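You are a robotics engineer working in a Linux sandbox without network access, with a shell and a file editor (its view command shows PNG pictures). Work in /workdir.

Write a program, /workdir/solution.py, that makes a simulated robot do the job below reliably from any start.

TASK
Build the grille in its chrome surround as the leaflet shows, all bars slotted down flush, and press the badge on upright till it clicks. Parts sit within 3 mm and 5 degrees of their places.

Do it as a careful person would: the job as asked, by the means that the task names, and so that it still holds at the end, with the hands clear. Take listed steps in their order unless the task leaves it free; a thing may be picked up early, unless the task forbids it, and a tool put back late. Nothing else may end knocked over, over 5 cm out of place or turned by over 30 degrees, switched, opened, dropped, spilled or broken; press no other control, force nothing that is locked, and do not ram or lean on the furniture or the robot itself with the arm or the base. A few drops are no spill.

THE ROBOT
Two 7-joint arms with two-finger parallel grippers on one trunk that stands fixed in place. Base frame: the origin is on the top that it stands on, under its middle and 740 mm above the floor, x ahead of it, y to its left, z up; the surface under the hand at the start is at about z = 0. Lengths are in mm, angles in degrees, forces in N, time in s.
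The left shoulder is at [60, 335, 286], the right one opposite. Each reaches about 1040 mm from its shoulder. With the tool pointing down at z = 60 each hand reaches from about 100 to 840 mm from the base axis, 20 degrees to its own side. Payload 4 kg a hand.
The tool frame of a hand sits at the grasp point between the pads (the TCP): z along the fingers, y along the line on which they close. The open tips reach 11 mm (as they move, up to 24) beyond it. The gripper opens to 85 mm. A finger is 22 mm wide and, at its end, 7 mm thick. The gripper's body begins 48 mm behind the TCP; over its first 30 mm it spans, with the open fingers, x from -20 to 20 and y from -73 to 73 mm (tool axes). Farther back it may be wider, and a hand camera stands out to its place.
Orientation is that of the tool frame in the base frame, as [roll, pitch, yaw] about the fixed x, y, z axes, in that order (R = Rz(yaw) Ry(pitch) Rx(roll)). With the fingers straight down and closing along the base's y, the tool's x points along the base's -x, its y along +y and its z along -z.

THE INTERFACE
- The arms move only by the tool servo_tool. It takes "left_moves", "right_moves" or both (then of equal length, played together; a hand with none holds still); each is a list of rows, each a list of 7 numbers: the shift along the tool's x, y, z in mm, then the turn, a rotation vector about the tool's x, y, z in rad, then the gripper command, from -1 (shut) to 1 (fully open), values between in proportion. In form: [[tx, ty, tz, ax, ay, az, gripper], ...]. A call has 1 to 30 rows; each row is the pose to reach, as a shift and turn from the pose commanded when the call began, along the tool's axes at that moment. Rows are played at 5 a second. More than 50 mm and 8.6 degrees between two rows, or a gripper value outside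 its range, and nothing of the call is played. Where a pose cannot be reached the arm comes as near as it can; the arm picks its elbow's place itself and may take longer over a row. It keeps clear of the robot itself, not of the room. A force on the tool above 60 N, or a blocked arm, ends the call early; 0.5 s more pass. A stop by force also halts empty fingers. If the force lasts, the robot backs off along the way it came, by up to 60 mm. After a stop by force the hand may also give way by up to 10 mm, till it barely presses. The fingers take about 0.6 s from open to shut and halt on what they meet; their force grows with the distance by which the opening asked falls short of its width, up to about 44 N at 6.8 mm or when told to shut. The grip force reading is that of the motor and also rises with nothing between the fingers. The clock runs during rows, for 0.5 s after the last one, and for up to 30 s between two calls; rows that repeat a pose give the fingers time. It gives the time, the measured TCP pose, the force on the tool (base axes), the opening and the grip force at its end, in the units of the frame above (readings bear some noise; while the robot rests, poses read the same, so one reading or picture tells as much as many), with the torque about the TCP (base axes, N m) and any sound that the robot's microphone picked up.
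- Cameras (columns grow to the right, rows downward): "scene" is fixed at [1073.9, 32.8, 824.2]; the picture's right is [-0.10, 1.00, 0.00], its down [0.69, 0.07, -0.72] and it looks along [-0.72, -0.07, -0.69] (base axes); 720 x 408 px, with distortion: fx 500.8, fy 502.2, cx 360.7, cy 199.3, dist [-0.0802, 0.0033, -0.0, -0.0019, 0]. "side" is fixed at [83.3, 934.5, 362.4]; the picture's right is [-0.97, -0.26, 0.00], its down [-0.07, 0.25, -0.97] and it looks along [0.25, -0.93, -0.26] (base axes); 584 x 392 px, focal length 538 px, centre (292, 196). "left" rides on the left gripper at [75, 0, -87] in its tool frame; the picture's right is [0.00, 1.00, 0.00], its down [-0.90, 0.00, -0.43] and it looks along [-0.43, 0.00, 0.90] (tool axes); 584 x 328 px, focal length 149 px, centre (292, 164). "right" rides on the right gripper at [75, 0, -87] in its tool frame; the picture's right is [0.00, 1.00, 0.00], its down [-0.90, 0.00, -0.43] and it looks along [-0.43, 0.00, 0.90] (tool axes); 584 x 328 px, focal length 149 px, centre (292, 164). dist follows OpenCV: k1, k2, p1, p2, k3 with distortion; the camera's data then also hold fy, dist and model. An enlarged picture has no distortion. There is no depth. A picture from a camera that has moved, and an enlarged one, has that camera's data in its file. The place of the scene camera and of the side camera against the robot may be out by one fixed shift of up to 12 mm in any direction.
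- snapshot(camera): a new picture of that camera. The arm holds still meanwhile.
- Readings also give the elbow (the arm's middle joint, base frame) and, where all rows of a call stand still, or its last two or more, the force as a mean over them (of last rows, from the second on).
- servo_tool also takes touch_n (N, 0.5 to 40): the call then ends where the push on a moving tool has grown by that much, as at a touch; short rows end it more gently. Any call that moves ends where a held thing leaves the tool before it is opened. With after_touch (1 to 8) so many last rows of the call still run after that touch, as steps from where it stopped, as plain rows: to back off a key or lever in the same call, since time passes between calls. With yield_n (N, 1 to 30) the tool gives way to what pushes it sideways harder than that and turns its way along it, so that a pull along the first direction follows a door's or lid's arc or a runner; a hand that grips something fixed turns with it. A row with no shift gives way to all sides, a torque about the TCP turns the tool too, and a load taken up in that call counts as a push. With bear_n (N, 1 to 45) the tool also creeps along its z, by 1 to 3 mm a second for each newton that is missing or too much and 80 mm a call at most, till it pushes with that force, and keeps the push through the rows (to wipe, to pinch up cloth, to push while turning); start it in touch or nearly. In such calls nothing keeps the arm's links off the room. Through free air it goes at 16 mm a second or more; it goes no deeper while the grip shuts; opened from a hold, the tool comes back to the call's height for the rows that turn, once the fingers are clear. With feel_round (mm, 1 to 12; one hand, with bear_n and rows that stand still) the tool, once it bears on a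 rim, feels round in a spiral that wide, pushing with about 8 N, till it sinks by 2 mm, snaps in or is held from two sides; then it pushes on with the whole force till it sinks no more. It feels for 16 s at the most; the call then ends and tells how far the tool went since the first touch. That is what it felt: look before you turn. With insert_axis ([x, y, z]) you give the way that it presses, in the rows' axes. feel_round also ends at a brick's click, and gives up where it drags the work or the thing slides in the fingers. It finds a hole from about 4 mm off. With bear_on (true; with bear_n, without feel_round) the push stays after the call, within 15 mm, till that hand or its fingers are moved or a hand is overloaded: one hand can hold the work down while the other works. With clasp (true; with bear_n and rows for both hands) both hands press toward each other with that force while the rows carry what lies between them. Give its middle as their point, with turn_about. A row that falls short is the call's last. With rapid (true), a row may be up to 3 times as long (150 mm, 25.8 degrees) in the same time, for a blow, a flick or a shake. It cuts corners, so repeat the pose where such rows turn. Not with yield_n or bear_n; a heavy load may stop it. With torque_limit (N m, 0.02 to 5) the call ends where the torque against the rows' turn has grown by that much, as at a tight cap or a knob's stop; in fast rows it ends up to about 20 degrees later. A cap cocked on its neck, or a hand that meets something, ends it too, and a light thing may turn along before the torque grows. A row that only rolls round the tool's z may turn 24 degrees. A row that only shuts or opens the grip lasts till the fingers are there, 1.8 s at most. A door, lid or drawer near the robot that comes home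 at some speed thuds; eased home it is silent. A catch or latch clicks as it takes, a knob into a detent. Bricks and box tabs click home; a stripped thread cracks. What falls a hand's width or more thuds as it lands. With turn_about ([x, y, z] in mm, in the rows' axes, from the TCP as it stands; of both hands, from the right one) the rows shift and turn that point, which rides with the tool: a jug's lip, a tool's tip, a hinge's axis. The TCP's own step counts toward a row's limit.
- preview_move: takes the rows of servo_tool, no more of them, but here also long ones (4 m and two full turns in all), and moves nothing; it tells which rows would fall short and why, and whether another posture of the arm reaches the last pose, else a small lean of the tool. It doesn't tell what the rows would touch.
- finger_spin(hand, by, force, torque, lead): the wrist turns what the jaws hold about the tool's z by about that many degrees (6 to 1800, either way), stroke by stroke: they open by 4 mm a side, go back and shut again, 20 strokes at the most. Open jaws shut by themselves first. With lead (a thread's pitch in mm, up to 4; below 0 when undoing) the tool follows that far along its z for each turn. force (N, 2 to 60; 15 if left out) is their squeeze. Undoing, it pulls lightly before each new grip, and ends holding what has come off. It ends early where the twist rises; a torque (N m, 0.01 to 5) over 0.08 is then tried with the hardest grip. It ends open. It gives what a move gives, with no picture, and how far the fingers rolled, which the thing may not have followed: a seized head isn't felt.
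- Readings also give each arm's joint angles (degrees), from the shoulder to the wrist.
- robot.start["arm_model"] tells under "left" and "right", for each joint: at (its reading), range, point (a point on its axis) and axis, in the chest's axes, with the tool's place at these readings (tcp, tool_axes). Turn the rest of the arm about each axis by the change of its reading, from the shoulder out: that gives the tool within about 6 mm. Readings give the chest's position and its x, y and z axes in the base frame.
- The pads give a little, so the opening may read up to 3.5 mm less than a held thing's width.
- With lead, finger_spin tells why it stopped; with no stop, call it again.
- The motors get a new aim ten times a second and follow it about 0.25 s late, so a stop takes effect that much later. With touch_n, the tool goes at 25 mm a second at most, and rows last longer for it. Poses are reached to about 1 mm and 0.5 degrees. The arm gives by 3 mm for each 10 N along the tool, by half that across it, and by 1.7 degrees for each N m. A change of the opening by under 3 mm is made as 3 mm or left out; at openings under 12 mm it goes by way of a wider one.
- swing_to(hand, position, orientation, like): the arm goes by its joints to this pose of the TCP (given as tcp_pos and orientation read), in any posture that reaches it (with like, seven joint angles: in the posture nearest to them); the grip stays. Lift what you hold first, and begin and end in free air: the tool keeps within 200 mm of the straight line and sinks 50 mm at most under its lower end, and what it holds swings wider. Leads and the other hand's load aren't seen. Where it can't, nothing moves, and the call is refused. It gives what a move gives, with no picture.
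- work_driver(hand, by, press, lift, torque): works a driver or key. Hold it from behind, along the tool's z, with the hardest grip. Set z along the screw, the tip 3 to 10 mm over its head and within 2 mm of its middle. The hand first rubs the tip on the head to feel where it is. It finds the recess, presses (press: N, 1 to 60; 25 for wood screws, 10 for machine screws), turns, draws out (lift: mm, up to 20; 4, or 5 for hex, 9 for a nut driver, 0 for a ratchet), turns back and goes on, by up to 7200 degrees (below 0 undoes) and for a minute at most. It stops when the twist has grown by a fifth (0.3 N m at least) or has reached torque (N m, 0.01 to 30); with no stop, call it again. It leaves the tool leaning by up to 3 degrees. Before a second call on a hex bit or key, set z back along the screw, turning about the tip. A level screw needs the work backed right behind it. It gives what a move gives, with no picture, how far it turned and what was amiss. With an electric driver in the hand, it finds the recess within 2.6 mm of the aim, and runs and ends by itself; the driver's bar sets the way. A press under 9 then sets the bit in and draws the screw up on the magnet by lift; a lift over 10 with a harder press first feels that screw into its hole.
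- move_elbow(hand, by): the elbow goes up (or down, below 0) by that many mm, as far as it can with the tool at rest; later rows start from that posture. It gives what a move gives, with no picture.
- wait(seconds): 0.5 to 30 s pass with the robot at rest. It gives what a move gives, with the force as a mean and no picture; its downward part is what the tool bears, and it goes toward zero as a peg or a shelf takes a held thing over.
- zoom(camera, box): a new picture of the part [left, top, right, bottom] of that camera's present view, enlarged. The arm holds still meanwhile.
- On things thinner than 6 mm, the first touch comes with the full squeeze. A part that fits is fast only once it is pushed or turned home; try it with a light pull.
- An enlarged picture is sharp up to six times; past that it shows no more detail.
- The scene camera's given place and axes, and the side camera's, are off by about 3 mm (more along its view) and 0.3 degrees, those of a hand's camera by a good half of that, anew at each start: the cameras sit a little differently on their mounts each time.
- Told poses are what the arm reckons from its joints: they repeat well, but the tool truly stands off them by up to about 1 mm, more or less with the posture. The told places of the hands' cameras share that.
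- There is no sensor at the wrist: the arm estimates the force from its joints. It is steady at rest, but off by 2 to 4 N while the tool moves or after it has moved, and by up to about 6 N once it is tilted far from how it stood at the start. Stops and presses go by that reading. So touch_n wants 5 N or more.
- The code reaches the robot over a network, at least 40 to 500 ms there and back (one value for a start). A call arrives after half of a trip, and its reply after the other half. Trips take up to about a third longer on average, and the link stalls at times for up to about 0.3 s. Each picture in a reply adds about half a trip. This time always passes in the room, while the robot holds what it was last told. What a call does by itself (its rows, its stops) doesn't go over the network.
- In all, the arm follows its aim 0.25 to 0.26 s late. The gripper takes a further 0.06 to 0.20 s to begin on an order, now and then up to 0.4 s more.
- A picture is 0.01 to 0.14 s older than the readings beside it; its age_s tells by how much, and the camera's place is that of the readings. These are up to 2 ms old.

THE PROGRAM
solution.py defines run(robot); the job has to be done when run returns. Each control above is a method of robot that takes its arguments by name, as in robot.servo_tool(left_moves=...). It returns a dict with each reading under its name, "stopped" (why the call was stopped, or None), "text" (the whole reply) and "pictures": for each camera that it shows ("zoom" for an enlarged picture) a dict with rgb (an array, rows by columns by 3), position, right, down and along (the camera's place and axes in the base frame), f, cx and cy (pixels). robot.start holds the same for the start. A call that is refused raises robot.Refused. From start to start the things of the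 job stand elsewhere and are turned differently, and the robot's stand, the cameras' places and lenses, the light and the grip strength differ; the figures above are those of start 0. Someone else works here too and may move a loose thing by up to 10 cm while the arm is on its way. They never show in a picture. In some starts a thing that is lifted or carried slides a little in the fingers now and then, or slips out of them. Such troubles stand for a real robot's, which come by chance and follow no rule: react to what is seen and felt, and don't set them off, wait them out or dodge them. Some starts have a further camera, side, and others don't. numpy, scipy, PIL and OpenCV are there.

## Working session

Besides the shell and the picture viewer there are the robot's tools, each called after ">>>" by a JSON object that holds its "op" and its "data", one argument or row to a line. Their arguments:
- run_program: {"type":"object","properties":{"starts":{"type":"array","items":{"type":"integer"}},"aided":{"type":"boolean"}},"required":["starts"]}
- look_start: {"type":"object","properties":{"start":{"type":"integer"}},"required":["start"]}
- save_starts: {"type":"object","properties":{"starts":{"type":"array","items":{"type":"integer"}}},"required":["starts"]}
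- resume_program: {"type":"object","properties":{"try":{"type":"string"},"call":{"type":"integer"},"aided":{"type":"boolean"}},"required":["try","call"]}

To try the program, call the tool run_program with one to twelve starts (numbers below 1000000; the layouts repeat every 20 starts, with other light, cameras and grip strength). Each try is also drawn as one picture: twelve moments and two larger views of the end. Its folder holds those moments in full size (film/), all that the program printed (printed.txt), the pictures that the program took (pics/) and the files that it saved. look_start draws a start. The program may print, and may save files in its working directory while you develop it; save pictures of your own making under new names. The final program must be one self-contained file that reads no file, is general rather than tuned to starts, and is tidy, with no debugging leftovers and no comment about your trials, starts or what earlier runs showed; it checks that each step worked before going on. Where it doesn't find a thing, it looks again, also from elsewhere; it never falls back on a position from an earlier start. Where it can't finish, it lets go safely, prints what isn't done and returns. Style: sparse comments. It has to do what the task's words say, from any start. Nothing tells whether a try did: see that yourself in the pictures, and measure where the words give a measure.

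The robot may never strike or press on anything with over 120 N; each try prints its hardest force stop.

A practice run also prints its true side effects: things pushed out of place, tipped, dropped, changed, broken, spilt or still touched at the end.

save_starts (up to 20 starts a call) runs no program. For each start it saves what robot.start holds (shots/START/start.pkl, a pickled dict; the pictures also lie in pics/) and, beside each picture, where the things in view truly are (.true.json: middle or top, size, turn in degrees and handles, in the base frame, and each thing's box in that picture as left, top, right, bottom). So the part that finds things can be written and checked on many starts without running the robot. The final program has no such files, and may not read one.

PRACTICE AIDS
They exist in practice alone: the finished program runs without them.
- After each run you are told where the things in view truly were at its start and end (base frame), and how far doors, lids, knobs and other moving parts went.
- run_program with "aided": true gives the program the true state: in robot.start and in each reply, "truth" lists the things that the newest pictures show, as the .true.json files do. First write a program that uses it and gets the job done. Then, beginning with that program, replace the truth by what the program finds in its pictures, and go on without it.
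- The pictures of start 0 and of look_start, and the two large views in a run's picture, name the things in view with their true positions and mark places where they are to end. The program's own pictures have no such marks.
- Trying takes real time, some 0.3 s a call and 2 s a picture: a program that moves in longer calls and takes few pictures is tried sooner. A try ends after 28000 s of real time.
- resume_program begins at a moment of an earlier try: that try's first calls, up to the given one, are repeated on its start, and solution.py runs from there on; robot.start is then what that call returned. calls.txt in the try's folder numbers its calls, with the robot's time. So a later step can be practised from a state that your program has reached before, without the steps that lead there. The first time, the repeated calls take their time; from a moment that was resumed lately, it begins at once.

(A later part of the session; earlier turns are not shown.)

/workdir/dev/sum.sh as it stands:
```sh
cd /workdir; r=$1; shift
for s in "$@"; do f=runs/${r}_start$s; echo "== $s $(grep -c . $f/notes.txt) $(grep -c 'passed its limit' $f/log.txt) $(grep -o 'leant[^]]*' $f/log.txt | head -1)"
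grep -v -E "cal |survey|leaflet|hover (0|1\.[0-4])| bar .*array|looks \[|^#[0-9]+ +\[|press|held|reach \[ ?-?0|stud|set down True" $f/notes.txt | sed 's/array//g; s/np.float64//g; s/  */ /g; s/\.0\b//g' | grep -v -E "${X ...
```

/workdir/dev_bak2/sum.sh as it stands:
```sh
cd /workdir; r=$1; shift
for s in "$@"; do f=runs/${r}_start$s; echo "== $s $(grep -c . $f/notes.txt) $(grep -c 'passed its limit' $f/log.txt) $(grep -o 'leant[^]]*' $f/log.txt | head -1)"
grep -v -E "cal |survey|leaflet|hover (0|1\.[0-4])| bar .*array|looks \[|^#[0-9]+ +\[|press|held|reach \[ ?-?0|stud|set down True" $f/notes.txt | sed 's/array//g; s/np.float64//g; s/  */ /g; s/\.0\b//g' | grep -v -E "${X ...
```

```bash
cd /workdir; X=" hold " sh dev/sum.sh 023 29 20 21 22 24 25 27 28
```

```text
== 29 1 0 
#7 TROUBLE row 1 steps farther than a row can; nothing moved
== 20 68 0 
#233 bar (149, 0, -66, 0) right [ 0. 0. 18.] None
#292 bar (131, 0, -110, 0) right [ 0. 0. 18.] None
#348 bar (99, 0, -154, 0) left [ 0. 0. 18.] None
#390 badge (([497.36, 109.91, 23.58]), 0.6, -54.5, 175) [([498, 109, 11], -55, 0)]
#418 badge (([430.92, 0.57, 61.47]), 0.4, 0.2, 164) [([431, 0, 49], 0, 0)]
== 21 97 0 
#290 bar (131, 0, -110, 0) left [ 0. 0. 18.] None
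#380 badge (([417.05, -5.19, 19.9 ]), 38.2, -21.7, -8) [([409, -3, 10], -17, 39)]
#392 TROUBLE no place was found to set a part down
#405 badge (([417.12, -5.99, 20.03]), 38.3, -21.6, -8) [([409, -4, 10], -17, 39)]
#417 TROUBLE no place was found to set a part down
#430 badge (([416.79, -6.8 , 19.78]), 38.2, -21.5, -8) [([409, -5, 10], -16, 39)]
#442 TROUBLE no place was found to set a part down
#455 badge (([416.59, -7.7 , 19.92]), 38.2, -21.6, -8) [([409, -5, 10], -17, 39)]
#467 TROUBLE no place was found to set a part down
#480 badge (([416.05, -8.64, 20.66]), 38.5, -21.9, -8) [([408, -6, 10], -17, 39)]
#492 TROUBLE no place was found to set a part down
#505 badge (([415.82, -9.5 , 20.15]), 38.4, -21.9, -8) [([408, -7, 10], -17, 39)]
#536 badge (([348.23, 239.26, 21.91]), 1, -99.8, 170) [([347, 240, 11], 260, 0)]
#568 badge (([381.68, -51.81, 62.28]), 0.6, -0, -176) [([381, -50, 50], 0, 0)]
#573 thumb [ 0.38 -0.33 -3.2 ] [-10.8 11.9 44.3] snap
#589 badge (([382.1 , -51.44, 60.76]), 0.5, 0.2, -167) [([381, -50, 49], 0, 0)]
== 22 68 0 
#280 bar (131, 0, -110, 0) right [ 0. 0. 18.] None
#290 bar (131, 0, -110, 0) left [ 0. 0. 18.] None
#385 badge (([468.7 , -55.02, 22.67]), 1, -90.2, 171) [([469, -55, 11], 270, 0)]
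#417 badge (([ 430.93, -100.73, 62.4 ]), 0.3, 0.3, -162) [([431, -100, 50], 0, 0)]
#422 thumb [ 0.06 -0.07 -3.9 ] [-9.2 -7.3 43.6] snap
#435 badge (([ 430.53, -100.17, 61. ]), 0.2, 0.4, -1) [([431, -100, 49], 0, 0)]
== 24 134 0 
#183 feels 8
#198 stray True [256.65 -62.31 29.01] -82 [-0.01 -0. 1. ] 0.34 [([335, 21, 35], 0, 5), ([489, 378, 20], -29, 0)]
#208 stray True [452.91 322.49 21.4 ] -29 [ 0. -0. 1.] 0 [([335, 21, 35], 0, 5), ([489, 378, 20], -29, 0)]
#220 stray True [230.95 394.19 20.81] 27 [-0. -0. 1.] 0 [([335, 21, 35], 0, 5), ([489, 378, 20], -29, 0)]
#235 stray True [256.52 59.53 28.68] 82 [ 0. -0. 1.] 0.35 [([335, 21, 35], 0, 5), ([489, 378, 20], -29, 0)]
#241 stray False [440.24 356.08 -20.88] -29 [-0.01 1. 0. ] 0 [([335, 21, 35], 0, 5), ([489, 378, 20], -29, 0)]
#247 stray True [452.56 322.55 21.45] -29 [-0. -0. 1.] 0 [([335, 21, 35], 0, 5), ([489, 378, 20], -29, 0)]
#262 stray False [391.27 43. -11.1 ] -90 [-0.02 1. 0. ] 0 [([335, 21, 35], 0, 5), ([489, 378, 20], -29, 0)]
#272 stray False [391.35 -55.05 -11.55] 90 [-0.02 -1. 0. ] 0 [([335, 21, 35], 0, 5), ([489, 378, 20], -29, 0)]
#282 stray False [390.98 -0.65 -13.35] -90 [0.04 1. 0. ] 0 [([335, 21, 35], 0, 5), ([489, 378, 20], -29, 0)]
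#296 stray False [391.04 -47.21 -12.5 ] 90 [-0.01 -1. 0. ] 0 [([335, 21, 35], 0, 5), ([489, 378, 20], -29, 0)]
#302 stray False [389.13 -77.89 -17.71] 77 [ 0.12 -0.78 -0.62] 0 [([335, 21, 35], 0, 5), ([489, 378, 20], -29, 0)]
#313 stray False [407.7 91.16 29.92] -82 [-0.03 0.79 -0.61] 0 [([335, 21, 35], 0, 5), ([489, 378, 20], -29, 0)]
#323 stray True [388.86 64.98 28.52] 90 [-0.01 -0. 1. ] 0 [([335, 21, 35], 0, 5), ([489, 378, 20], -29, 0)]
#329 stray True [411.26 77.02 28.98] -78 [ 0. -0. 1.] 0.43 [([335, 21, 35], 0, 5), ([489, 378, 20], -29, 0)]
#335 stray False [327.7 11.67 54.57] 0 [0.09 0.82 0.56] 0 [([335, 21, 35], 0, 5), ([489, 378, 20], -29, 0)]
#345 stray True [353.36 112.47 30.49] 90 [-0. -0. 1.] 0 [([335, 21, 35], 0, 5), ([489, 378, 20], -29, 0)]
#351 stray False [389.96 75.7 -22.92] -77 [ 0.2 0.77 -0.6 ] 0 [([335, 21, 35], 0, 5), ([489, 378, 20], -29, 0)]
#357 stray False [391.32 1.04 -12.71] -90 [0.02 1. 0. ] 0 [([335, 21, 35], 0, 5), ([489, 378, 20], -29, 0)]
#357 TROUBLE a 157 mm bar was not found
#367 feels 8.099999999999994
#378 stray True [452.47 322.59 22.22] -29 [-0. 0. 1.] 0 [([335, 21, 35], 0, 5), ([489, 378, 20], -29, 0)]
#390 stray True [223.91 390.4 20.97] 27 [-0. -0. 1.] 0 [([335, 21, 35], 0, 5), ([489, 378, 20], -29, 0)]
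#401 stray True [415.42 39.63 28.79] -85 [-0.02 0. 1. ] 0.34 [([335, 21, 35], 0, 5), ([489, 378, 20], -29, 0)]
#407 stray False [439.91 355.72 -21.17] -29 [-0. 0.98 0.22] 0 [([335, 21, 35], 0, 5), ([489, 378, 20], -29, 0)]
#413 stray True [452.75 322.61 21.38] -29 [-0. -0. 1.] 0 [([335, 21, 35], 0, 5), ([489, 378, 20], -29, 0)]
#428 stray False [391.68 43.59 -11.19] -90 [0. 1. 0.] 0 [([335, 21, 35], 0, 5), ([489, 378, 20], -29, 0)]
#438 stray False [404.57 -37.52 -1.45] 88 [-0.13 0.83 -0.54] 0 [([335, 21, 35], 0, 5), ([489, 378, 20], -29, 0)]
#444 stray False [433.07 -95.81 6.06] 89 [ 0.02 -0.87 -0.5 ] 0 [([335, 21, 35], 0, 5), ([489, 378, 20], -29, 0)]
#456 stray False [390.86 -46.64 -13.53] 90 [-0.02 -1. 0. ] 0 [([335, 21, 35], 0, 5), ([489, 378, 20], -29, 0)]
#462 stray False [389.21 -78.24 -17.95] 77 [ 0.11 -0.78 -0.61] 0 [([335, 21, 35], 0, 5), ([489, 378, 20], -29, 0)]
#473 stray False [407.77 91.39 30.09] -81 [-0.03 0.78 -0.63] 0 [([335, 21, 35], 0, 5), ([489, 378, 20], -29, 0)]
#483 stray False [328.01 12.1 54.94] 0 [0.08 0.82 0.57] 0 [([335, 21, 35], 0, 5), ([489, 378, 20], -29, 0)]
#489 stray True [452.31 322.65 21.55] -29 [-0. 0. 1.] 0 [([335, 21, 35], 0, 5), ([489, 378, 20], -29, 0)]
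#501 stray True [223.87 390.43 20.94] 27 [-0. -0. 1.] 0 [([335, 21, 35], 0, 5), ([489, 378, 20], -29, 0)]
#512 stray True [353.22 -72.66 29.97] 90 [0.01 0. 1. ] 0 [([335, 21, 35], 0, 5), ([489, 378, 20], -29, 0)]
#521 stray True [353.57 112.79 30.15] 90 [ 0. -0. 1.] 0 [([335, 21, 35], 0, 5), ([489, 378, 20], -29, 0)]
#527 stray False [395.49 60.43 7.19] -87 [-0.17 -0. -0.98] 0 [([335, 21, 35], 0, 5), ([489, 378, 20], -29, 0)]
#527 TROUBLE a 157 mm bar was not found
#537 feels 8
#549 stray True [415.5 -33.85 28.91] 84 [-0.02 0. 1. ] 0 [([335, 21, 35], 0, 5), ([489, 378, 20], -29, 0)]
#559 stray True [452.31 322.69 21.7 ] -29 [-0.01 -0. 1. ] 0 [([335, 21, 35], 0, 5), ([489, 378, 20], -29, 0)]
#571 stray True [223.92 390.4 21.13] 27 [-0. 0. 1.] 0 [([335, 21, 35], 0, 5), ([489, 378, 20], -29, 0)]
#585 stray True [258.94 -74.14 29.14] -80 [-0.01 0. 1. ] 0.37 [([335, 21, 35], 0, 5), ([489, 378, 20], -29, 0)]
#595 stray True [452.31 322.65 21.22] -29 [-0. 0. 1.] 0 [([335, 21, 35], 0, 5), ([489, 378, 20], -29, 0)]
#607 stray True [230.76 394.15 20.61] 27 [-0. -0. 1.] 0 [([335, 21, 35], 0, 5), ([489, 378, 20], -29, 0)]
#621 stray False [391.98 -19.55 -12.85] -90 [ 0.01 1. -0. ] 0 [([335, 21, 35], 0, 5), ([489, 378, 20], -29, 0)]
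#631 stray False [403.91 -36.17 -4.48] 87 [-0.17 0.75 -0.64] 0 [([335, 21, 35], 0, 5), ([489, 378, 20], -29, 0)]
#641 stray False [405.79 7.16 -1.88] -91 [-0.06 -1. 0. ] 0 [([335, 21, 35], 0, 5), ([489, 378, 20], -29, 0)]
#655 stray False [390.69 1.81 -12.38] 90 [ 0. -1. 0.] 0 [([335, 21, 35], 0, 5), ([489, 378, 20], -29, 0)]
#661 stray False [389.07 -79.25 -18.03] 77 [ 0.11 -0.77 -0.62] 0 [([335, 21, 35], 0, 5), ([489, 378, 20], -29, 0)]
#667 stray False [ 430.69 -146.47 11.02] 90 [ 0. 1. -0.] 0 [([335, 21, 35], 0, 5), ([489, 378, 20], -29, 0)]
#680 stray True [410.8 78.51 29.61] -78 [ 0.01 -0. 1. ] 0.4 [([335, 21, 35], 0, 5), ([489, 378, 20], -29, 0)]
#686 stray False [312.75 11.43 41.02] 0 [ 0.11 0.96 -0.25] 0 [([335, 21, 35], 0, 5), ([489, 378, 20], -29, 0)]
#692 stray True [452.49 322.63 20.45] -29 [-0. -0. 1.] 0 [([335, 21, 35], 0, 5), ([489, 378, 20], -29, 0)]
#702 stray False [391.15 -0.24 -12.91] -90 [-0.01 1. -0. ] 0 [([335, 21, 35], 0, 5), ([489, 378, 20], -29, 0)]
#708 stray True [353.37 112.16 30.36] -90 [-0. 0. 1.] 0 [([335, 21, 35], 0, 5), ([489, 378, 20], -29, 0)]
#714 stray True [388.65 93.45 28.97] 91 [-0.01 0. 1. ] 0.66 [([335, 21, 35], 0, 5), ([489, 378, 20], -29, 0)]
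#726 drag [388.65 93.54 40.97] [-13.37 -25.34 0. ] [-13.55 -25.24 -4.07] [1.6 1.1 1.8]
#741 stray True [410.96 78. 29.65] -78 [ 0.02 -0. 1. ] 0.4 [([335, 21, 28], 0, 0), ([489, 378, 20], -29, 0)]
#745 TROUBLE the right hand did not get across (the arm fell short)
#755 feels 0
#759 feels -0.10000000000000142
#763 feels -0.29999999999999716
#864 bar (131, 0, -110, 0) right [ 0. 0. 18.] None
#951 badge (([ 466.82, -112.95, 20.26]), 38.1, 124.8, 173) [([474, -114, 10], 138, 39)]
#989 badge (([431.25, -0.46, 62.17]), 0.3, 0.4, 167) [([431, 0, 50], 0, 0)]
#994 thumb [ 0.34 0.28 -3.4 ] [-13.1 10. 45.1] snap
#1009 badge (([430.92, -0.33, 61.1 ]), 0.6, 0.2, -180) [([431, 0, 49], 0, 0)]
== 25 76 0 
#93 TROUBLE a part slipped out of the fingers
#114 stray True [ 533.1 -319.01 20.8 ] 1 [-0. -0. 1.] 0.68 [([317, 50, 28], 90, 0), ([533, -319, 20], 1, 0)]
#271 TROUBLE the left hand did not get across (the arm fell short)
#283 bar (149, 0, -66, 0) right [ 0. 0. 18.] None
#337 bar (131, 0, -110, 0) left [ 0. 0. 18.] None
#422 badge (([492.16, -34.68, 23.72]), 0.8, 112.7, -131) [([492, -35, 11], 112, 0)]
#452 badge (([430.7 , 49.78, 62.19]), 0.8, -0.4, -166) [([431, 50, 50], -1, 0)]
#457 thumb [ 1.14 0.03 -4.2 ] [-9.5 8.4 45.6] snap
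#472 badge (([430.94, 50.06, 60.75]), 0.6, -0.4, 163) [([431, 50, 49], -1, 0)]
== 27 75 0 
#230 bar (149, 0, -66, 0) right [ 0. 0. 18.] None
#284 bar (131, 0, -110, 0) left [ 0. 0. 18.] None
#370 badge (([510.6 , 41.91, 23.18]), 0.3, 167, -174) [([510, 42, 11], 167, 0)]
#389 badge (([494.96, 128.77, -0.11]), 179.4, 134.9, -45) [([495, 129, 11], 35, 180)]
#411 meet [465.16 0. 150. ] False [-0.22 0.27 0.3 ] [ -5. 66. -8. 110. -88. 82. 40.] [-14. 68. -18. 110. -82. 74. 130.]
#434 badge (([ 584.7 , -440.07, 23.12]), 0.4, -150.2, 173) [([584, -441, 11], 210, 0)]
#466 badge (([ 430.96, -100.6 , 61.14]), 0.2, 2.9, -168) [([431, -100, 49], 3, 0)]
== 28 66 0 
#230 bar (149, 0, -66, 0) right [ 0. 0. 18.] None
#359 badge (([ 508.38, -175.35, 23.45]), 0.3, 171.7, -156) [([509, -176, 11], 172, 0)]
#391 badge (([430.6 , -99.53, 62.63]), 0.2, 0.3, -132) [([431, -100, 50], 0, 0)]
#396 thumb [ 0.46 -0.35 -3.6 ] [-9.4 13.2 44. ] snap
#412 badge (([431.03, -99.48, 61. ]), 0.6, 0.2, -158) [([431, -100, 49], 0, 0)]
```

```bash
cd /workdir; ls dev; wc -l dev/core.py dev/see.py dev/job.py; cat dev/core.py
```

```text
a.png
b.png
base.py
build.sh
cfg.py
core.py
debug.py
drops.py
e1.py
e2.py
e3.py
e4.py
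e5.py
e6.py
e7.py
e8.py
e9.py
ed.py
elb.py
job.py
lib.py
m.py
mont.py
n.sh
pic.py
res.py
scene0.png
scene10.png
see.py
sum.sh
t1.py
t10.py
t11.py
t12.py
t13.py
t14.py
t15.py
t16.py
t17.py
t18.py
t19.py
t2.py
t20.py
t3.py
t4.py
t5.py
t6.py
t7.py
t8.py
t9.py
vis.py
  261 dev/core.py
  554 dev/see.py
  860 dev/job.py
 1675 total
from contextlib import suppress
from itertools import product

import cv2
import numpy as np
from scipy import ndimage
from scipy.optimize import least_squares
from scipy.spatial.transform import Rotation

X, Y, Z = np.eye(3)
DOWN = np.diag([-1.0, 1.0, -1.0])

# The hand: camera mount in the tool frame, and lengths along the tool.
MOUNT = np.array([75.3, 0.0, -87.1])
MOUNT_AXES = np.array([[0, 1, 0], [-0.9026, 0, -0.4305], [-0.4305, 0, 0.9026]])
TIP = 24.0
WRIST = 309.5
OPEN = 85.0
UPPER_ARM, FOREARM = 421.0, 314.0
REACH = (256.0, 715.0)
SHORT = "the arm fell short"


class Trouble(Exception):
    pass


class Slipped(Trouble):
    pass


def turn(axis, degrees):
    return Rotation.from_rotvec(np.radians(degrees) * np.asarray(axis, float)).as_matrix()


def heading(degrees):
    return np.array([np.cos(np.radians(degrees)), np.sin(np.radians(degrees)), 0.0])


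def bearing(v):
    return float(np.degrees(np.arctan2(v[1], v[0])))


def wrap(degrees, period=360.0):
    return (degrees + period / 2) % period - period / 2


def unit(v):
    return v / max(np.linalg.norm(v), 1e-9)


def angle_about(axis, a, b):
    return float(np.degrees(np.arctan2(np.cross(a, b) @ axis, a @ b - (a @ axis) * (b @ axis))))


def between(a, b, share=1.0):
    """The shortest turn from one direction to another, or a share of it."""
    hinge = unit(np.cross(a, b))
    return turn(hinge, share * angle_about(hinge, a, b))


def at_height(p, z):
    return np.array([p[0], p[1], z], float)


def attitude(yaw, pitch=0.0):
    """Tool axes: fingers down, the camera on the side opposite to yaw; pitch tips them toward it."""
    return turn(Z, yaw) @ turn(Y, pitch) @ DOWN


def yaw_of(axes):
    return bearing(axes[:, 1]) - 90


class View:
    """A picture with its camera; trim corrects the camera's place (mm) and axes (degrees)."""

    def __init__(self, picture, trim=np.zeros(6)):
        self.picture = picture
        self.rgb = picture["rgb"]
        axes = np.array([picture["right"], picture["down"], picture["along"]], float)
        self.position = np.asarray(picture["position"], float) + trim[:3] @ axes
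        self.axes = Rotation.from_rotvec(np.radians(trim[3:])).as_matrix().T @ axes
        self.f = picture["f"]
        self.centre = np.array([picture["cx"], picture["cy"]])

    def project(self, points):
        v = (np.asarray(points, float) - self.position) @ self.axes.T
        return self.centre + self.f * v[..., :2] / np.maximum(v[..., 2:], 1e-3)

    def ray(self, pixel):
        v = np.append((np.asarray(pixel) - self.centre) / self.f, 1.0) @ self.axes
        return v / np.linalg.norm(v)

    def shows(self, points, margin=1.0):
        uv = self.project(points)
        size = np.array(self.rgb.shape[1::-1])
        return np.all((uv > margin) & (uv < size - margin), axis=-1)

    def sample(self, points):
        uv = (self.project(points) - 0.5).astype(np.float32)
        return cv2.remap(self.rgb.astype(np.float32), uv[..., 0], uv[..., 1], cv2.INTER_LINEAR,
                         borderMode=cv2.BORDER_REPLICATE)


def grid(origin, axis_a, a, axis_b, b):
    """Points of a plane; a runs along the columns, b down the rows."""
    return origin + np.asarray(a)[None, :, None] * axis_a + np.asarray(b)[:, None, None] * axis_b


class Arm:
    """One arm. Rows count from the commanded pose, so that pose is tracked beside the measured one."""

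    def __init__(self, robot, name):
        self.robot, self.name = robot, name
        self.side = 1 if name == "left" else -1
        start = robot.start
        self.shoulder = np.array(start["chest position"]) + start["arm_model"][name]["point"][1]
        self.camera = start["pictures"][name]
        self.trim = np.zeros(6)
        self.opening, self.held, self.heard = OPEN, 0.0, ""
        self.read(start)
        self.aim, self.aim_axes, self.doubt = self.p, self.R, 1.0

    def read(self, reply):
        self.reply = reply
        self.p = np.array(reply[self.name + "_tcp_pos"], float)
        self.R = Rotation.from_euler("xyz", reply[self.name + "_orientation"], degrees=True).as_matrix()
        self.force = np.array(reply[self.name + "_contact_force"], float)
        self.width = reply[self.name + "_grip_width"]
        self.joints = np.array(reply[self.name + "_joint angles"], float)
        self.heard += str(reply.get("heard") or "")

    def posture(self, p, R):
        """The joint angles for a tool pose with the elbow at its highest; None if out of reach."""
        wrist = np.asarray(p) - WRIST * R[:, 2] - self.shoulder
        d, out = np.linalg.norm(wrist), unit(at_height(wrist, 0))
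        if not REACH[0] < d < REACH[1]:
            return None
        rise = np.arcsin(wrist[2] / d)
        upper, lower = (np.arccos((d * d + a * a - b * b) / (2 * d * a))
                        for a, b in ((UPPER_ARM, FOREARM), (FOREARM, UPPER_ARM)))
        forearm = out * np.cos(rise - lower) + Z * np.sin(rise - lower)
        hinge = unit(np.cross(forearm, R[:, 2]))
        return np.array([-self.side * bearing(out), 90 - np.degrees(rise + upper), 0, np.degrees(upper + lower),
                         self.side * angle_about(forearm, np.cross(Z, out), hinge),
                         angle_about(hinge, forearm, R[:, 2]), self.side * angle_about(R[:, 2], -hinge, R[:, 1])])

    def twist(self, p, R):
        """How far the camera is turned from facing away from the shoulder."""
        return wrap(yaw_of(R) - bearing(p - WRIST * R[:, 2] - self.shoulder) - 180)

    def reaches(self, p, R):
        joints = self.posture(p, R)
        return joints is not None and abs(joints[5]) < 108 and abs(joints[6]) < 150 and abs(self.twist(p, R)) < 172

    def course(self, start, goal, shares):
        """Poses on the straight way between two poses, turning so that the last joint stays in range."""
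        (p0, R0), (p1, R1) = start, goal
        twists, wound = [self.twist(p0, R0), self.twist(p1, R1)], -self.side * self.joints[6]
        if abs(twists[0]) > 120 and np.allclose(R0, self.R, atol=0.1):
            twists[0] = wound + wrap(twists[0] - wound)
        if np.allclose(R0, R1, atol=0.1):
            twists[1] = twists[0] + wrap(twists[1] - twists[0])
        yaws = [bearing(p - WRIST * R[:, 2] - self.shoulder) + 180 + twist for (p, R), twist in zip((start, goal), twists)]
        tilt0, tilt1 = turn(Z, -yaws[0]) @ R0, turn(Z, -yaws[1]) @ R1
        lean = Rotation.from_matrix(tilt1 @ tilt0.T).as_rotvec()
        t = np.asarray(shares, float)[:, None]
        turns = Rotation.from_rotvec(np.radians(yaws[0] + t * (yaws[1] - yaws[0])) * Z) * Rotation.from_rotvec(t * lean)
        return p0 + t * (p1 - p0), turns.as_matrix() @ tilt0

    def play(self, places, axes, free=True, **options):
        """Play poses in one call. free: nothing loads the tool at their end."""
        rows = np.column_stack([(places - self.aim) @ self.aim_axes, Rotation.from_matrix(self.aim_axes.T @ axes).as_rotvec(),
                                np.full(len(places), 2 * self.opening / OPEN - 1)])
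        self.read(self.robot.servo_tool(**{self.name + "_moves": rows.tolist()}, **options))
        stopped, p, R = self.reply["stopped"], places[-1], axes[-1]
        slip = Rotation.from_matrix(self.R @ R.T).as_rotvec()
        if stopped and "row's line" in stopped:
            way = unit(p - self.aim)
            self.aim, self.doubt = self.aim + way * ((self.p - self.aim) @ way), 9.0
        elif stopped or np.linalg.norm(self.p - p) > 15 + 0.6 * np.linalg.norm(self.force) or np.linalg.norm(slip) > 0.1:
            self.aim, self.aim_axes, self.doubt = self.p, self.R, 9.0
            stopped = stopped or SHORT
        else:
            self.doubt += 0.05 + (0.003 * np.linalg.norm(p - self.aim)) ** 2
            gain = self.doubt / (self.doubt + 0.25) if free else 0.0
            self.aim = p + gain * (self.p - p)
            self.aim_axes = Rotation.from_rotvec(0.7 * gain * slip).as_matrix() @ R
            self.doubt *= 1 - gain
        if self.held and self.opening == 0 and (self.width < 0.4 * self.held or "left the tool" in (stopped or "")):
            self.held = 0.0
            raise Slipped("a part slipped out of the fingers")
        return stopped

    def move(self, p, R=None, step=40.0, **options):
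        """Go straight to a pose in rows of at most step. Gives the reason of a stop, if any."""
        ends = (self.aim, self.aim_axes), (np.asarray(p, float), self.aim_axes if R is None else R)
        axes = self.course(*ends, np.linspace(0, 1, 9))[1]
        swing = np.degrees(Rotation.from_matrix(axes[1:] @ axes[:-1].transpose(0, 2, 1)).magnitude().sum())
        n = int(np.ceil(max(np.linalg.norm(p - self.aim) / step, swing / min(7.5, step / 4 + 1), 1)))
        speeds = np.ones(n) if step < 8 else np.r_[0.3, 0.7, np.ones(n - 1), 0.5, 0.15, 0]
        shares = np.cumsum(speeds) / speeds.sum()
        for part in np.array_split(shares, int(np.ceil(max(len(shares) / 30, swing / 120)))):
            stopped = self.play(*self.course(*ends, part), **options)
            if stopped:
                return stopped
        return None

    def go(self, p, R=None, step=40.0):
        """Move through free air."""
        stopped = self.move(p, R, step)
        if stopped:
            raise Trouble(f"the {self.name} hand did not get through ({stopped})")

    def feel(self, p, step=2.0, force=10.0):
        """Go toward a place until the tool touches; did it?"""
        return bool(self.move(p, step=step, touch_n=force, free=False))

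    def stay(self, rows, **options):
        return self.play(np.array([self.aim] * rows), np.array([self.aim_axes] * rows), free=False, **options)

    def bear(self, force, **options):
        """Push along the tool on the spot."""
        if not self.stay(12, bear_n=force, **options):
            self.aim = self.p + 0.4 * max(0, -self.force @ self.R[:, 2]) * self.R[:, 2]
        self.doubt = 9.0

    def swing(self, p, R):
        """Go by the joints into the elbow-up posture of a pose, if the robot finds a way."""
        angles = Rotation.from_matrix(R).as_euler("xyz", degrees=True)
        for _ in range(3):
            try:
                self.read(self.robot.swing_to(hand=self.name, position=p.tolist(), orientation=angles.tolist(),
                                              like=self.posture(p, R).tolist()))
                break
            except self.robot.Refused:
                self.read(self.robot.move_elbow(hand=self.name, by=300))
        self.aim, self.aim_axes, self.doubt = self.p, self.R, 1.0

    def open(self, opening):
        self.opening, self.held = opening, 0.0
        self.stay(2)

    def grasp(self, width):
        """Shut the fingers; is there a thing of this width between them?"""
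        self.open(0.0)
        self.held = width if abs(self.width - width) < 1.5 + 0.07 * width else 0.0
        return self.held > 0

    def look(self, points, limit=6.0):
        """An enlarged picture that holds these points, as far as the camera sees them."""
        v = (((np.reshape(points, (-1, 3)) - self.p) @ self.R) - MOUNT) @ MOUNT_AXES.T
        size = np.array(self.camera["rgb"].shape[1::-1], float)
        uv = [self.camera["cx"], self.camera["cy"]] + self.camera["f"] * v[:, :2] / np.maximum(v[:, 2:], 1.0)
        uv = np.clip(uv, 0, size)
        low, high = uv.min(0), uv.max(0)
        half = size / 2 * np.clip(((high - low) / size).max(), 1 / limit, 1)
        middle = np.clip((low + high) / 2, half, size - half)
        box = [float(v) for v in np.r_[middle - half, middle + half]]
        return View(self.robot.zoom(camera=self.name, box=box)["pictures"]["zoom"], self.trim)
```

```bash
cd /workdir; sed -n 1,440p dev/job.py
```

```text
# Outline of the hand in its own frame, for keeping it clear of things.
HAND = np.array([[x, y, z] for xs, half, zs in (((-11, 11), 25, (TIP,)), ((-20, 20), 73, (-48,)),
                                                ((89,), 14, (-73, -101)), ((-70, 85), 45, (-140, -170)),
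                                                ((-45, 45), 45, (-230, -300)))
                 for x in xs for y in (-half, half) for z in zs], float)
BODY = HAND[HAND[:, 2] < 0]
CORNERS = np.vstack([np.eye(3), -np.eye(3)])
AHEAD = attitude(180)
HIGH = 325.0
CARRY = 68.0


class Hold:
    """A thing in a hand, given by the tool's place and axes in the thing's own frame."""

    def __init__(self, arm, place, axes, opening):
        self.arm, self.place, self.axes, self.opening = arm, place, axes, opening

    def tool(self, centre, axes):
        return centre + axes @ self.place, axes @ self.axes

    def thing(self):
        axes = self.arm.R @ self.axes.T
        return self.arm.p - axes @ self.place, axes

    def in_tool(self, points):
        return (points - self.place) @ self.axes

    def as_seen(self, centre, axes):
        return Hold(self.arm, (self.arm.p - centre) @ axes, axes.T @ self.arm.R, self.opening)


def tip(opening):
    """How far the fingertips reach beyond the grasp point."""
    return float(np.interp(opening, [20, 35, 50, 85], [TIP, 23.0, 21.0, 11.0]))


def face_hold(arm, pitch=0.0, along=0.0, depth=18.0, flip=0, opening=22.0):
    """A bar held by its faces from above, the camera looking along it."""
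    axes = attitude(flip, pitch)
    tips = np.array([along, 0, BAR_HEIGHT / 2 - depth + 11 * abs(axes[2, 0])])
    return Hold(arm, tips - TIP * axes[:, 2], axes, opening)


def edge_hold(arm, stray, pitch, along, flip):
    """A bar that lies on its side held across its width."""
    lying = turn(X, -90 * np.sign(stray.axes[2, 1]))
    axes = attitude(flip, pitch)
    tips = np.array([along, 0, 11 * abs(axes[2, 0]) - BAR_THICKNESS / 2])
    return Hold(arm, lying @ (tips - TIP * axes[:, 2]), lying @ axes, 31.0)


def finger_room(p, R, opening, clutter):
    """How far the nearest point of the clutter stays from the open fingers and the space between them."""
    x, y, z = ((clutter - p) @ R).T
    beyond = z - tip(opening)
    aside = np.abs(y) - opening / 2 - np.where(beyond > -6, 7, 14)
    return np.maximum.reduce([np.abs(x) - 11, aside, 4 * (beyond + 2)]).min(initial=20.0)


def is_aloft(p, R):
    """Does all of the hand but its fingers stay above the things on the bench?"""
    return p[2] + (BODY @ R[2]).min() > 40


def outline(length):
    return grid(np.zeros(3), X, np.linspace(-0.5, 0.5, 11) * length, Z, [-BAR_HEIGHT / 2, BAR_HEIGHT / 2]).reshape(-1, 3)


class Bench:
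    """The two arms at the bench: what stands where, and how to get about."""

    def __init__(self, robot):
        self.arms = self.left, self.right = Arm(robot, "left"), Arm(robot, "right")
        self.board = self.leaflet = None
        self.boards, self.bars, self.seated, self.snags, self.working = {}, [], [], [], []

    def other(self, arm):
        return self.right if arm is self.left else self.left

    def nearer_arm(self, p):
        return self.left if p[1] > self.board.centre[1] else self.right

    def clearance(self, places, axes, body=HAND):
        """The least room that points of the tool have over these poses."""
        points = np.reshape(places, (-1, 1, 3)) + body @ np.reshape(axes, (-1, 3, 3)).transpose(0, 2, 1)
        gaps = [np.linalg.norm(points[..., :2] - post, axis=-1) - 60
                for post in ((0, 0), self.left.shoulder[:2], self.right.shoulder[:2])]
        return np.min(gaps + ([self.leaflet.distance(points)] if self.leaflet else []))

    def path_clearance(self, arm, path, body=HAND):
        return min(self.clearance(*arm.course(a, b, np.linspace(0, 1, 14)), body) for a, b in zip(path, path[1:]))

    def roomy(self, arm, p, R, margin=20.0):
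        """Can the hand come to this pose along its own axis?"""
        poses = [p, p - 50 * R[:, 2]]
        return all(arm.reaches(q, R) for q in poses) and self.clearance(poses, [R, R], BODY) > margin and is_aloft(p, R)

    def glide(self, arm, p, R):
        """Take the empty hand to a pose: up, across and down, over the leaflet if need be."""
        for z in (max(arm.p[2], p[2], 110), max(arm.p[2], p[2], HIGH)):
            if self.board and self.path_clearance(arm, [(at_height(arm.p, z), arm.R), (at_height(p, z), R)]) > 30:
                break
        if z > arm.p[2] + 5:
            arm.go(at_height(arm.aim, z))
        stopped, above = arm.move(at_height(p, z), R), at_height(p, z + 20)
        wandered = stopped == SHORT or (not stopped and z > p[2] + 50 and abs(arm.joints[2]) > 25)
        if wandered and z > HIGH - 5 and arm.reaches(above, R):
            arm.swing(above, R)
        elif stopped:
            raise Trouble(f"the {arm.name} hand did not get across ({stopped})")
        if np.linalg.norm(arm.p - p) > 3:
            arm.go(p, R)

    def travel(self, arm, p, R=AHEAD):
        """The same, with the other arm out of the way."""
        if self.other(arm) in self.working:
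            self.park(self.other(arm))
        self.working = [arm]
        self.glide(arm, p, R)

    def park(self, arm):
        p = np.array([380, 520 * arm.side, HIGH])
        self.glide(arm, p, AHEAD)
        self.working = [other for other in self.working if other is not arm]
        if np.abs(arm.joints[[2, 4]]).max() > 20:
            arm.swing(p + 40 * Z, AHEAD)

    def ease(self, arm):
        """Bring the elbow back up when it has wandered."""
        if np.abs(arm.joints[[2, 4]]).max() > 50:
            self.park(arm)

    def carry(self, hold, centre, axes, load):
        """Carry a load (points in its own frame) low, by the shortest roomy way."""
        arm = hold.arm
        body, start, goal = np.vstack([HAND, hold.in_tool(load)]), (arm.aim, arm.aim_axes), hold.tool(centre, axes)
        turns = arm.course(start, goal, np.linspace(0, 1, 5))[1]
        vias = [(np.array([x, y, max(start[0][2], goal[0][2])]), R) for x in self.board.centre[0] + np.arange(-60, 121, 30)
                for y in np.linspace(start[0][1], goal[0][1], 5) for R in turns]
        paths = [[start, goal]] + [[start, via, goal] for via in vias if arm.reaches(*via)]
        paths.append([start] + [(at_height(p, HIGH), R) for p, R in (start, goal)] + [goal])

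        def cost(path):
            length = sum(np.hypot(np.linalg.norm(b[0] - a[0]), 80 * np.linalg.norm(b[1] - a[1])) for a, b in zip(path, path[1:]))
            return length + 40 * max(0, 45 - self.path_clearance(arm, path, body))

        for pose in (paths[0] if self.path_clearance(arm, paths[0], body) > 40 else min(paths, key=cost))[1:]:
            arm.go(*pose, step=25)

    def last_place(self):
        return self.working[0].p if self.working else self.board.centre

    def let_go(self, trouble):
        """Lower whatever is still held until it rests, let go of it and take the hands away."""
        print("Trouble:", trouble)
        note("TROUBLE", trouble)
        for arm in self.working[::-1]:
            with suppress(Trouble):
                if arm.held:
                    arm.feel(at_height(arm.aim, 20), step=4, force=8)
                    arm.open(arm.held + 14)
            with suppress(Trouble):
                arm.move(at_height(arm.aim, max(arm.aim[2], 115)), step=15)
                self.ease(arm)

    def overview(self, arm, x, y):
        p = np.array([x, y, HIGH])
        while not arm.reaches(p, AHEAD):
            p = p + 10 * unit([420, 100 * arm.side, HIGH] - p)
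        self.travel(arm, p)
        return arm.look([at_height(p + dx * X, RACK_TOP) for dx in (-220, 230)])

    def close_view(self, arm, p, points):
        """A picture of these points from the hand at p, or from as near to there as it safely gets."""
        while self.clearance(p, AHEAD) < 25 or not arm.reaches(p, AHEAD):
            p = p + 10 * unit([400, 100 * arm.side, HIGH + 50] - p)
        self.travel(arm, p)
        return arm.look(points)

    def hidden(self, view, point):
        return self.leaflet is not None and self.leaflet.hides(view, point)

    def locate(self):
        for arm in self.arms:
            arm.go(at_height(arm.p, max(arm.p[2], HIGH)))
        for arm in self.arms:
            self.park(arm)
        for arm, x, y in ((self.right, 330, -50), (self.left, 420, 150), (self.right, 420, -250)):
            board = find_board(self.overview(arm, x, y))
            if board:
                break
        else:
            raise Trouble("the surround was not found")
        for ahead, aside in ((150, 0), (130, -80), (130, 80), (200, 0)):
            self.leaflet = self.leaflet or find_leaflet(self.overview(self.right, *board.point(ahead, aside, 0)[:2]))
        self.board = board
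        note("leaflet", self.leaflet and (self.leaflet.foot, self.leaflet.yaw))

    def calibrate(self, arm):
        """Find the hand camera's trim and the board's place, as this arm reckons it, from the board's screws."""
        board, sightings = self.board, []
        for x, y, z, yaw in ((-30, 0, 170, 180), (0, -95, 170, 90), (0, 245, 170, 90), (0, -115, 70, 90)):
            self.travel(arm, board.point(x, y * arm.side, z), attitude(board.yaw + yaw * arm.side))
            camera = arm.p + arm.R @ MOUNT
            for index, screw in enumerate(board.screws()):
                if yaw == 180 or np.linalg.norm((screw - camera)[:2]) < 200:
                    view = arm.look(screw)
                    pixel = find_screw(view, screw)
                    if pixel is not None:
                        sightings.append((view.picture, index, pixel))
        if len(sightings) < 6:
            raise Trouble("the board's screws were not found")
        arm.trim, self.boards[arm], error = calibrate(sightings, board)
        self.board = self.boards[arm]
        note("cal", arm.name, len(sightings), arm.trim, self.board.centre, round(self.board.yaw, 2), round(error, 2))

    def prepare(self):
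        """Find the board, calibrate both hands on it and list the bars."""
        for attempt in range(3):
            try:
                self.locate()
                for arm in (self.right, self.left):
                    self.calibrate(arm)
                    self.survey(arm)
                return
            except Trouble as trouble:
                if attempt == 2:
                    raise
                self.let_go(trouble)

    def survey(self, arm):
        """List the bars that stand in racks on this arm's side."""
        sightings = []
        for x in (300, 550):
            view = self.overview(arm, x, self.board.centre[1] + 350 * arm.side)
            sightings += [(bar, whole) for bar, whole in find_bars(view)
                          if not self.board.covers(bar.top, 5) and not self.hidden(view, bar.top)]
        found = [bar for bar in merge_bars(sightings) if self.nearer_arm(bar.top) is arm]
        self.bars = found + [bar for bar in self.bars if self.nearer_arm(bar.top) is not arm]
        note("survey", arm.name, [(b.kind(), round(b.length), b.top[:2].round().tolist()) for b in found])

    def clutter(self, view, near):
        """Points on the tops of the things round a place."""
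        plan = Plan(view, 12.0, near, 260, 2.0)
        x, y, _ = np.moveaxis(self.board.local(plan.points), -1, 0)
        ring = (np.hypot(x / OVAL[0], y / OVAL[1]) > 1) & (np.hypot(x / (OVAL[0] + 12), y / (OVAL[1] + 12)) < 1)
        socket = (np.abs(x - SOCKET[0]) < 13) & (np.abs(y) < 17)
        wood = ndimage.binary_opening(wood_mask(plan) & ~red_mask(plan), np.ones((3, 3)))
        tops = np.select([socket, ring, self.board.covers(plan.points), self.board.covers(plan.points, 4), wood],
                         [SOCKET[2], 42.0, SCREW_TOP, 0.0, COMB_TOP], 0.0)
        lines = [np.linspace(*bar.ends(), bar.kind() // 2) + d * heading(bar.yaw + 90)
                 for bar in self.bars + self.seated for d in (-1.5, 1.5)]
        sheet = [self.leaflet.skirt()] if self.leaflet else []
        return np.vstack([np.column_stack([plan.points[tops > 0][:, :2], tops[tops > 0]])] + lines + sheet + self.snags)

    def bare_spots(self, arm, near, length, room):
        """Places (centre, yaw) with this much bare bench round a line of that length, the nearest first."""
        for aside in (0, 170, -170):
            plan, free = bare_bench(self.overview(arm, max(near[0] - 55, 280), near[1] + aside * arm.side))
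            for bar in self.bars:
                s, t, _ = np.moveaxis(np.abs((plan.points - bar.top) @ turn(Z, bar.yaw)), -1, 0)
                free[(s < bar.length / 2 + room) & (t < room)] = 0
            free[self.board.covers(plan.points, room) | (plan.points[..., 0] < 150)] = 0
            centres, spots = plan.points[::5, ::5][free[::5, ::5] > room], []
            for yaw in range(0, 180, 15) if length else [0]:
                lines = centres[:, None] + np.linspace(-0.5, 0.5, 21)[:, None] * length * heading(yaw)
                index = ((lines - plan.point(0, 0))[..., 1::-1] / plan.pitch).transpose(2, 0, 1)
                clear = ndimage.map_coordinates(free, index, order=0).min(1, initial=np.inf) > room
                spots += [(centre, yaw) for centre in centres[clear]]
            spots = [spot for spot in spots if self.roomy(arm, spot[0] + 40 * Z, self.facing(arm, *spot)[1] @ DOWN, 40)]
            if spots:
                return sorted(spots, key=lambda spot: np.linalg.norm(spot[0] - near))
        raise Trouble("no room was found on the bench")

    def facing(self, arm, centre, yaw):
        """Centre and axes of a standing bar, the way round that suits the arm."""
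        return centre, turn(Z, min((yaw, yaw + 180), key=lambda a: abs(arm.twist(centre, attitude(a)))))

    def set_down(self, hold, poses, load):
        """Stand the held thing on the bench at the first of these poses that the hand reaches, and let go."""
        arm, tried = hold.arm, []
        for centre, axes in poses:
            p, R = hold.tool(centre, axes)
            if all(np.linalg.norm(centre - other) > 60 for other in tried) and self.roomy(arm, p, R, 30):
                tried.append(centre)
                self.carry(hold, centre + 65 * Z, axes, load)
                arm.go(p + 30 * Z, R, step=10)
                touched = arm.feel(p + 8 * Z, step=5) or arm.feel(p - 12 * Z, step=1.5, force=8)
                note("set down", touched, centre, arm.p - p, arm.force)
                if touched and arm.p[2] < p[2] + 11:
                    arm.open(arm.held + 14)
                    arm.go(arm.aim - 45 * R[:, 2], step=10)
                    return centre, axes
                arm.go(p + 65 * Z, R, step=10)
        raise Trouble("no place was found to set a part down")

    def take(self, hold, centre, axes, width, beyond=0.0):
        """Bring the open fingers round a thing, or a little beyond that by feel, and grip it; did that work?"""
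        arm, (p, R) = hold.arm, hold.tool(centre, axes)
        arm.open(hold.opening)
        self.travel(arm, p - 45 * R[:, 2], R)
        arm.go(p - 30 * R[:, 2], R, step=10)
        if not arm.feel(p - 4 * R[:, 2], step=4):
            arm.feel(p + beyond * R[:, 2], step=1.2, force=7)
        if (p - arm.p) @ R[:, 2] > 1.5 - beyond / 2:
            arm.feel(p + beyond * R[:, 2], step=1.5)
        note("reach", (arm.p - p) @ R)
        if (p - arm.p) @ R[:, 2] > 3:
            self.snags.append(arm.p + np.array([[0, d * (hold.opening / 2 + 5), tip(hold.opening)] for d in (-1, 1)]) @ R.T)
        elif arm.grasp(width):
            return True
        self.back_off(arm, hold.opening)
        return False

    def back_off(self, arm, opening=None):
        if opening:
            arm.open(opening)
        arm.go(arm.aim - 50 * arm.R[:, 2], step=12)

    def hand_over(self, hold, meetings, load, width):
        """Pass the held thing on at the first meeting (centre, axes, the other hand's hold) that there is room for."""
        giver, taker = hold.arm, self.other(hold.arm)
        for centre, axes, second in meetings:
            if all(self.roomy(h.arm, *h.tool(centre, axes)) for h in (hold, second)) and self.clearance(centre, axes, load) > 30:
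                break
        else:
            raise Trouble("the hands cannot meet")
        half_way = centre + 30 * Z, between(axes @ hold.axes[:, 2], -Z, 0.5) @ axes
        self.carry(hold, *half_way, load)
        giver.swing(*hold.tool(*half_way))
        giver.go(*hold.tool(centre, axes), step=25)
        p, R = second.tool(*hold.thing())
        taker.open(second.opening)
        self.working.append(taker)
        taker.swing(p - 130 * R[:, 2] + 50 * Z, R)
        taker.go(p - 110 * R[:, 2], R)
        taker.go(p - 35 * R[:, 2], R, step=15)
        blocked = taker.feel(p, step=4)
        note("meet", centre, blocked, (taker.p - p) @ R, taker.joints.round(), giver.joints.round())
        if blocked or not taker.grasp(width):
            self.back_off(taker, second.opening)
            self.park(taker)
            raise Trouble("a part was not taken over")
        self.back_off(giver, giver.held + 14)
        self.park(giver)
        return second

    def drag(self, contacts, shift, clutter):
        """Press the shut fingertips lightly on a thing, at the best of the contacts (place, yaw, cost), and draw it along."""
        options = []
        for (tips, yaw, cost), pitch, arm in product(contacts, (0, -10, 10, -20, 20, -30, 30), self.arms):
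            R = attitude(yaw, pitch)
            places = [tips + d * shift - TIP * R[:, 2] for d in (0, 1)]
            if all(self.roomy(arm, p, R) for p in places):
                room = min(finger_room(p, R, 0, clutter) for p in places)
                options.append((3 * min(room, 3) - cost - abs(pitch) / 4 - abs(arm.twist(tips, R)) / 60, arm, tips, R))
        if not options:
            raise Trouble("a part lies out of reach")
        _, arm, tips, R = max(options, key=lambda option: option[0])
        p = tips - TIP * R[:, 2]
        arm.open(0.0)
        self.travel(arm, p + 45 * Z, R)
        arm.go(p + 25 * Z, R, step=10)
        if arm.feel(p + 5 * Z, step=4) or arm.feel(p - 8 * Z, step=1.2, force=7):
            arm.move(arm.aim - 2.5 * Z, step=1, free=False)
            arm.move(arm.aim + shift, step=3, touch_n=20, free=False)
        note("drag", tips, shift, arm.p - p, arm.force)
        self.back_off(arm)


class Strays:
    """Gets a bar that has fallen standing on the bench again."""

    def __init__(self, bench):
        self.bench = bench

    def sightings(self, view, length, near):
        """Guesses (bar, standing) in a view, the likeliest first."""
        bench = self.bench
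        guesses = [(score, bar, False) for score, bar in find_lying(view, length) if score > 0.6]
        for bar, whole in find_bars(view):
            if whole and abs(bar.length / length - 1) < 0.13 and not any(bar.is_at(other) for other in bench.seated):
                known = any(bar.is_at(other) for other in bench.bars)
                guesses.append((0.3 if known else 0.9 - abs(bar.length / length - 1), bar, True))
        guesses.sort(key=lambda guess: np.linalg.norm((guess[1].top - near)[:2]) / 1000 - guess[0])
        return [guess[1:] for guess in guesses if not bench.hidden(view, guess[1].top)]

    def measure(self, guess, length, standing):
        bench, across = self.bench, heading(guess.yaw + 90)
        arm = bench.nearer_arm(guess.top)
        points = np.vstack([guess.ends(30) + d * 45 * across for d in (-1, 1)])
        above = at_height(guess.top - 45 * X, 230 if length < 200 else 300)
        views = [bench.close_view(arm, above + d * 110 * across, points) for d in (-1, 1, 0)][::-1]
        stray, quality = fit_stray(views, guess, length, standing)
        note("stray", standing, stray.centre, round(bearing(stray.axes[:, 0])), stray.axes[2], round(quality, 2), true_bars(arm.robot, length))
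        return quality, stray, views[0]

    def find(self, length, near):
        bench, best = self.bench, (0.0,)
        stations = [near - 20 * X] + [bench.board.point(x, y, 0) for y in (0, -350, 350) for x in (-30, 200)]
        for station in stations:
            view = bench.overview(bench.nearer_arm(station), max(station[0], 280), station[1])
            for guess, standing in self.sightings(view, length, near)[:3]:
                best = max(best, self.measure(guess, length, standing), key=lambda found: found[0])
                if best[0] > 0.62:
                    return best[1:]
        if best[0] > 0.5:
            return best[1:]
        raise Trouble(f"a {length} mm bar was not found")

    def partner(self, hold, length):
        """The other hand's hold for taking over a bar that is held across its width."""
        along = hold.place[0] + TIP * hold.axes[0, 2]
        options = [along + d * (52 + max(0, -100 * d * hold.axes[0, 2])) for d in (-1, 1)]
        along = min(options, key=abs)
        return face_hold(self.bench.other(hold.arm), along=along, depth=16.0) if abs(along) < length / 2 - 6 else None

    def best_hold(self, stray, clutter, pitches=(0, -6, 6, -12, 12, -18, 18)):
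        """The hold with the most merit, and the room that it leaves."""
        bench, best = self.bench, (-np.inf, None, -np.inf)
        clutter = clutter[np.abs((clutter - stray.centre) @ np.cross(Z, stray.axes[:, 0])) < 50]
        for along, pitch, flip, arm in product(np.linspace(-1, 1, 21) * (stray.length / 2 - 8), pitches, (0, 180), bench.arms):
            if stray.standing:
                holds = [face_hold(arm, pitch, along, depth, flip, opening) for depth, opening in ((14, 16), (8, 12))]
            else:
                holds = [edge_hold(arm, stray, pitch, along, flip)]
            for rank, hold in enumerate(holds):
                p, R = hold.tool(stray.centre, stray.axes)
                merit = -abs(along) / 25 - abs(pitch) / 2 - 3 * rank - abs(arm.twist(p, R)) / 60 - (arm is not bench.nearer_arm(p))
                merit -= 3 * (not stray.standing and (self.slanted(hold) @ hold.axes)[0, 0] < 0)
                if merit + 18 > best[0] and (stray.standing or self.partner(hold, stray.length)) and bench.roomy(arm, p, R):
                    room = finger_room(p, R, hold.opening, clutter)
                    merit += 3 * min(room, 6) - 30 * (room < 0.5)
                    best = max(best, (merit, hold, room), key=lambda option: option[0])
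        return best

    def free(self, stray, clutter):
```

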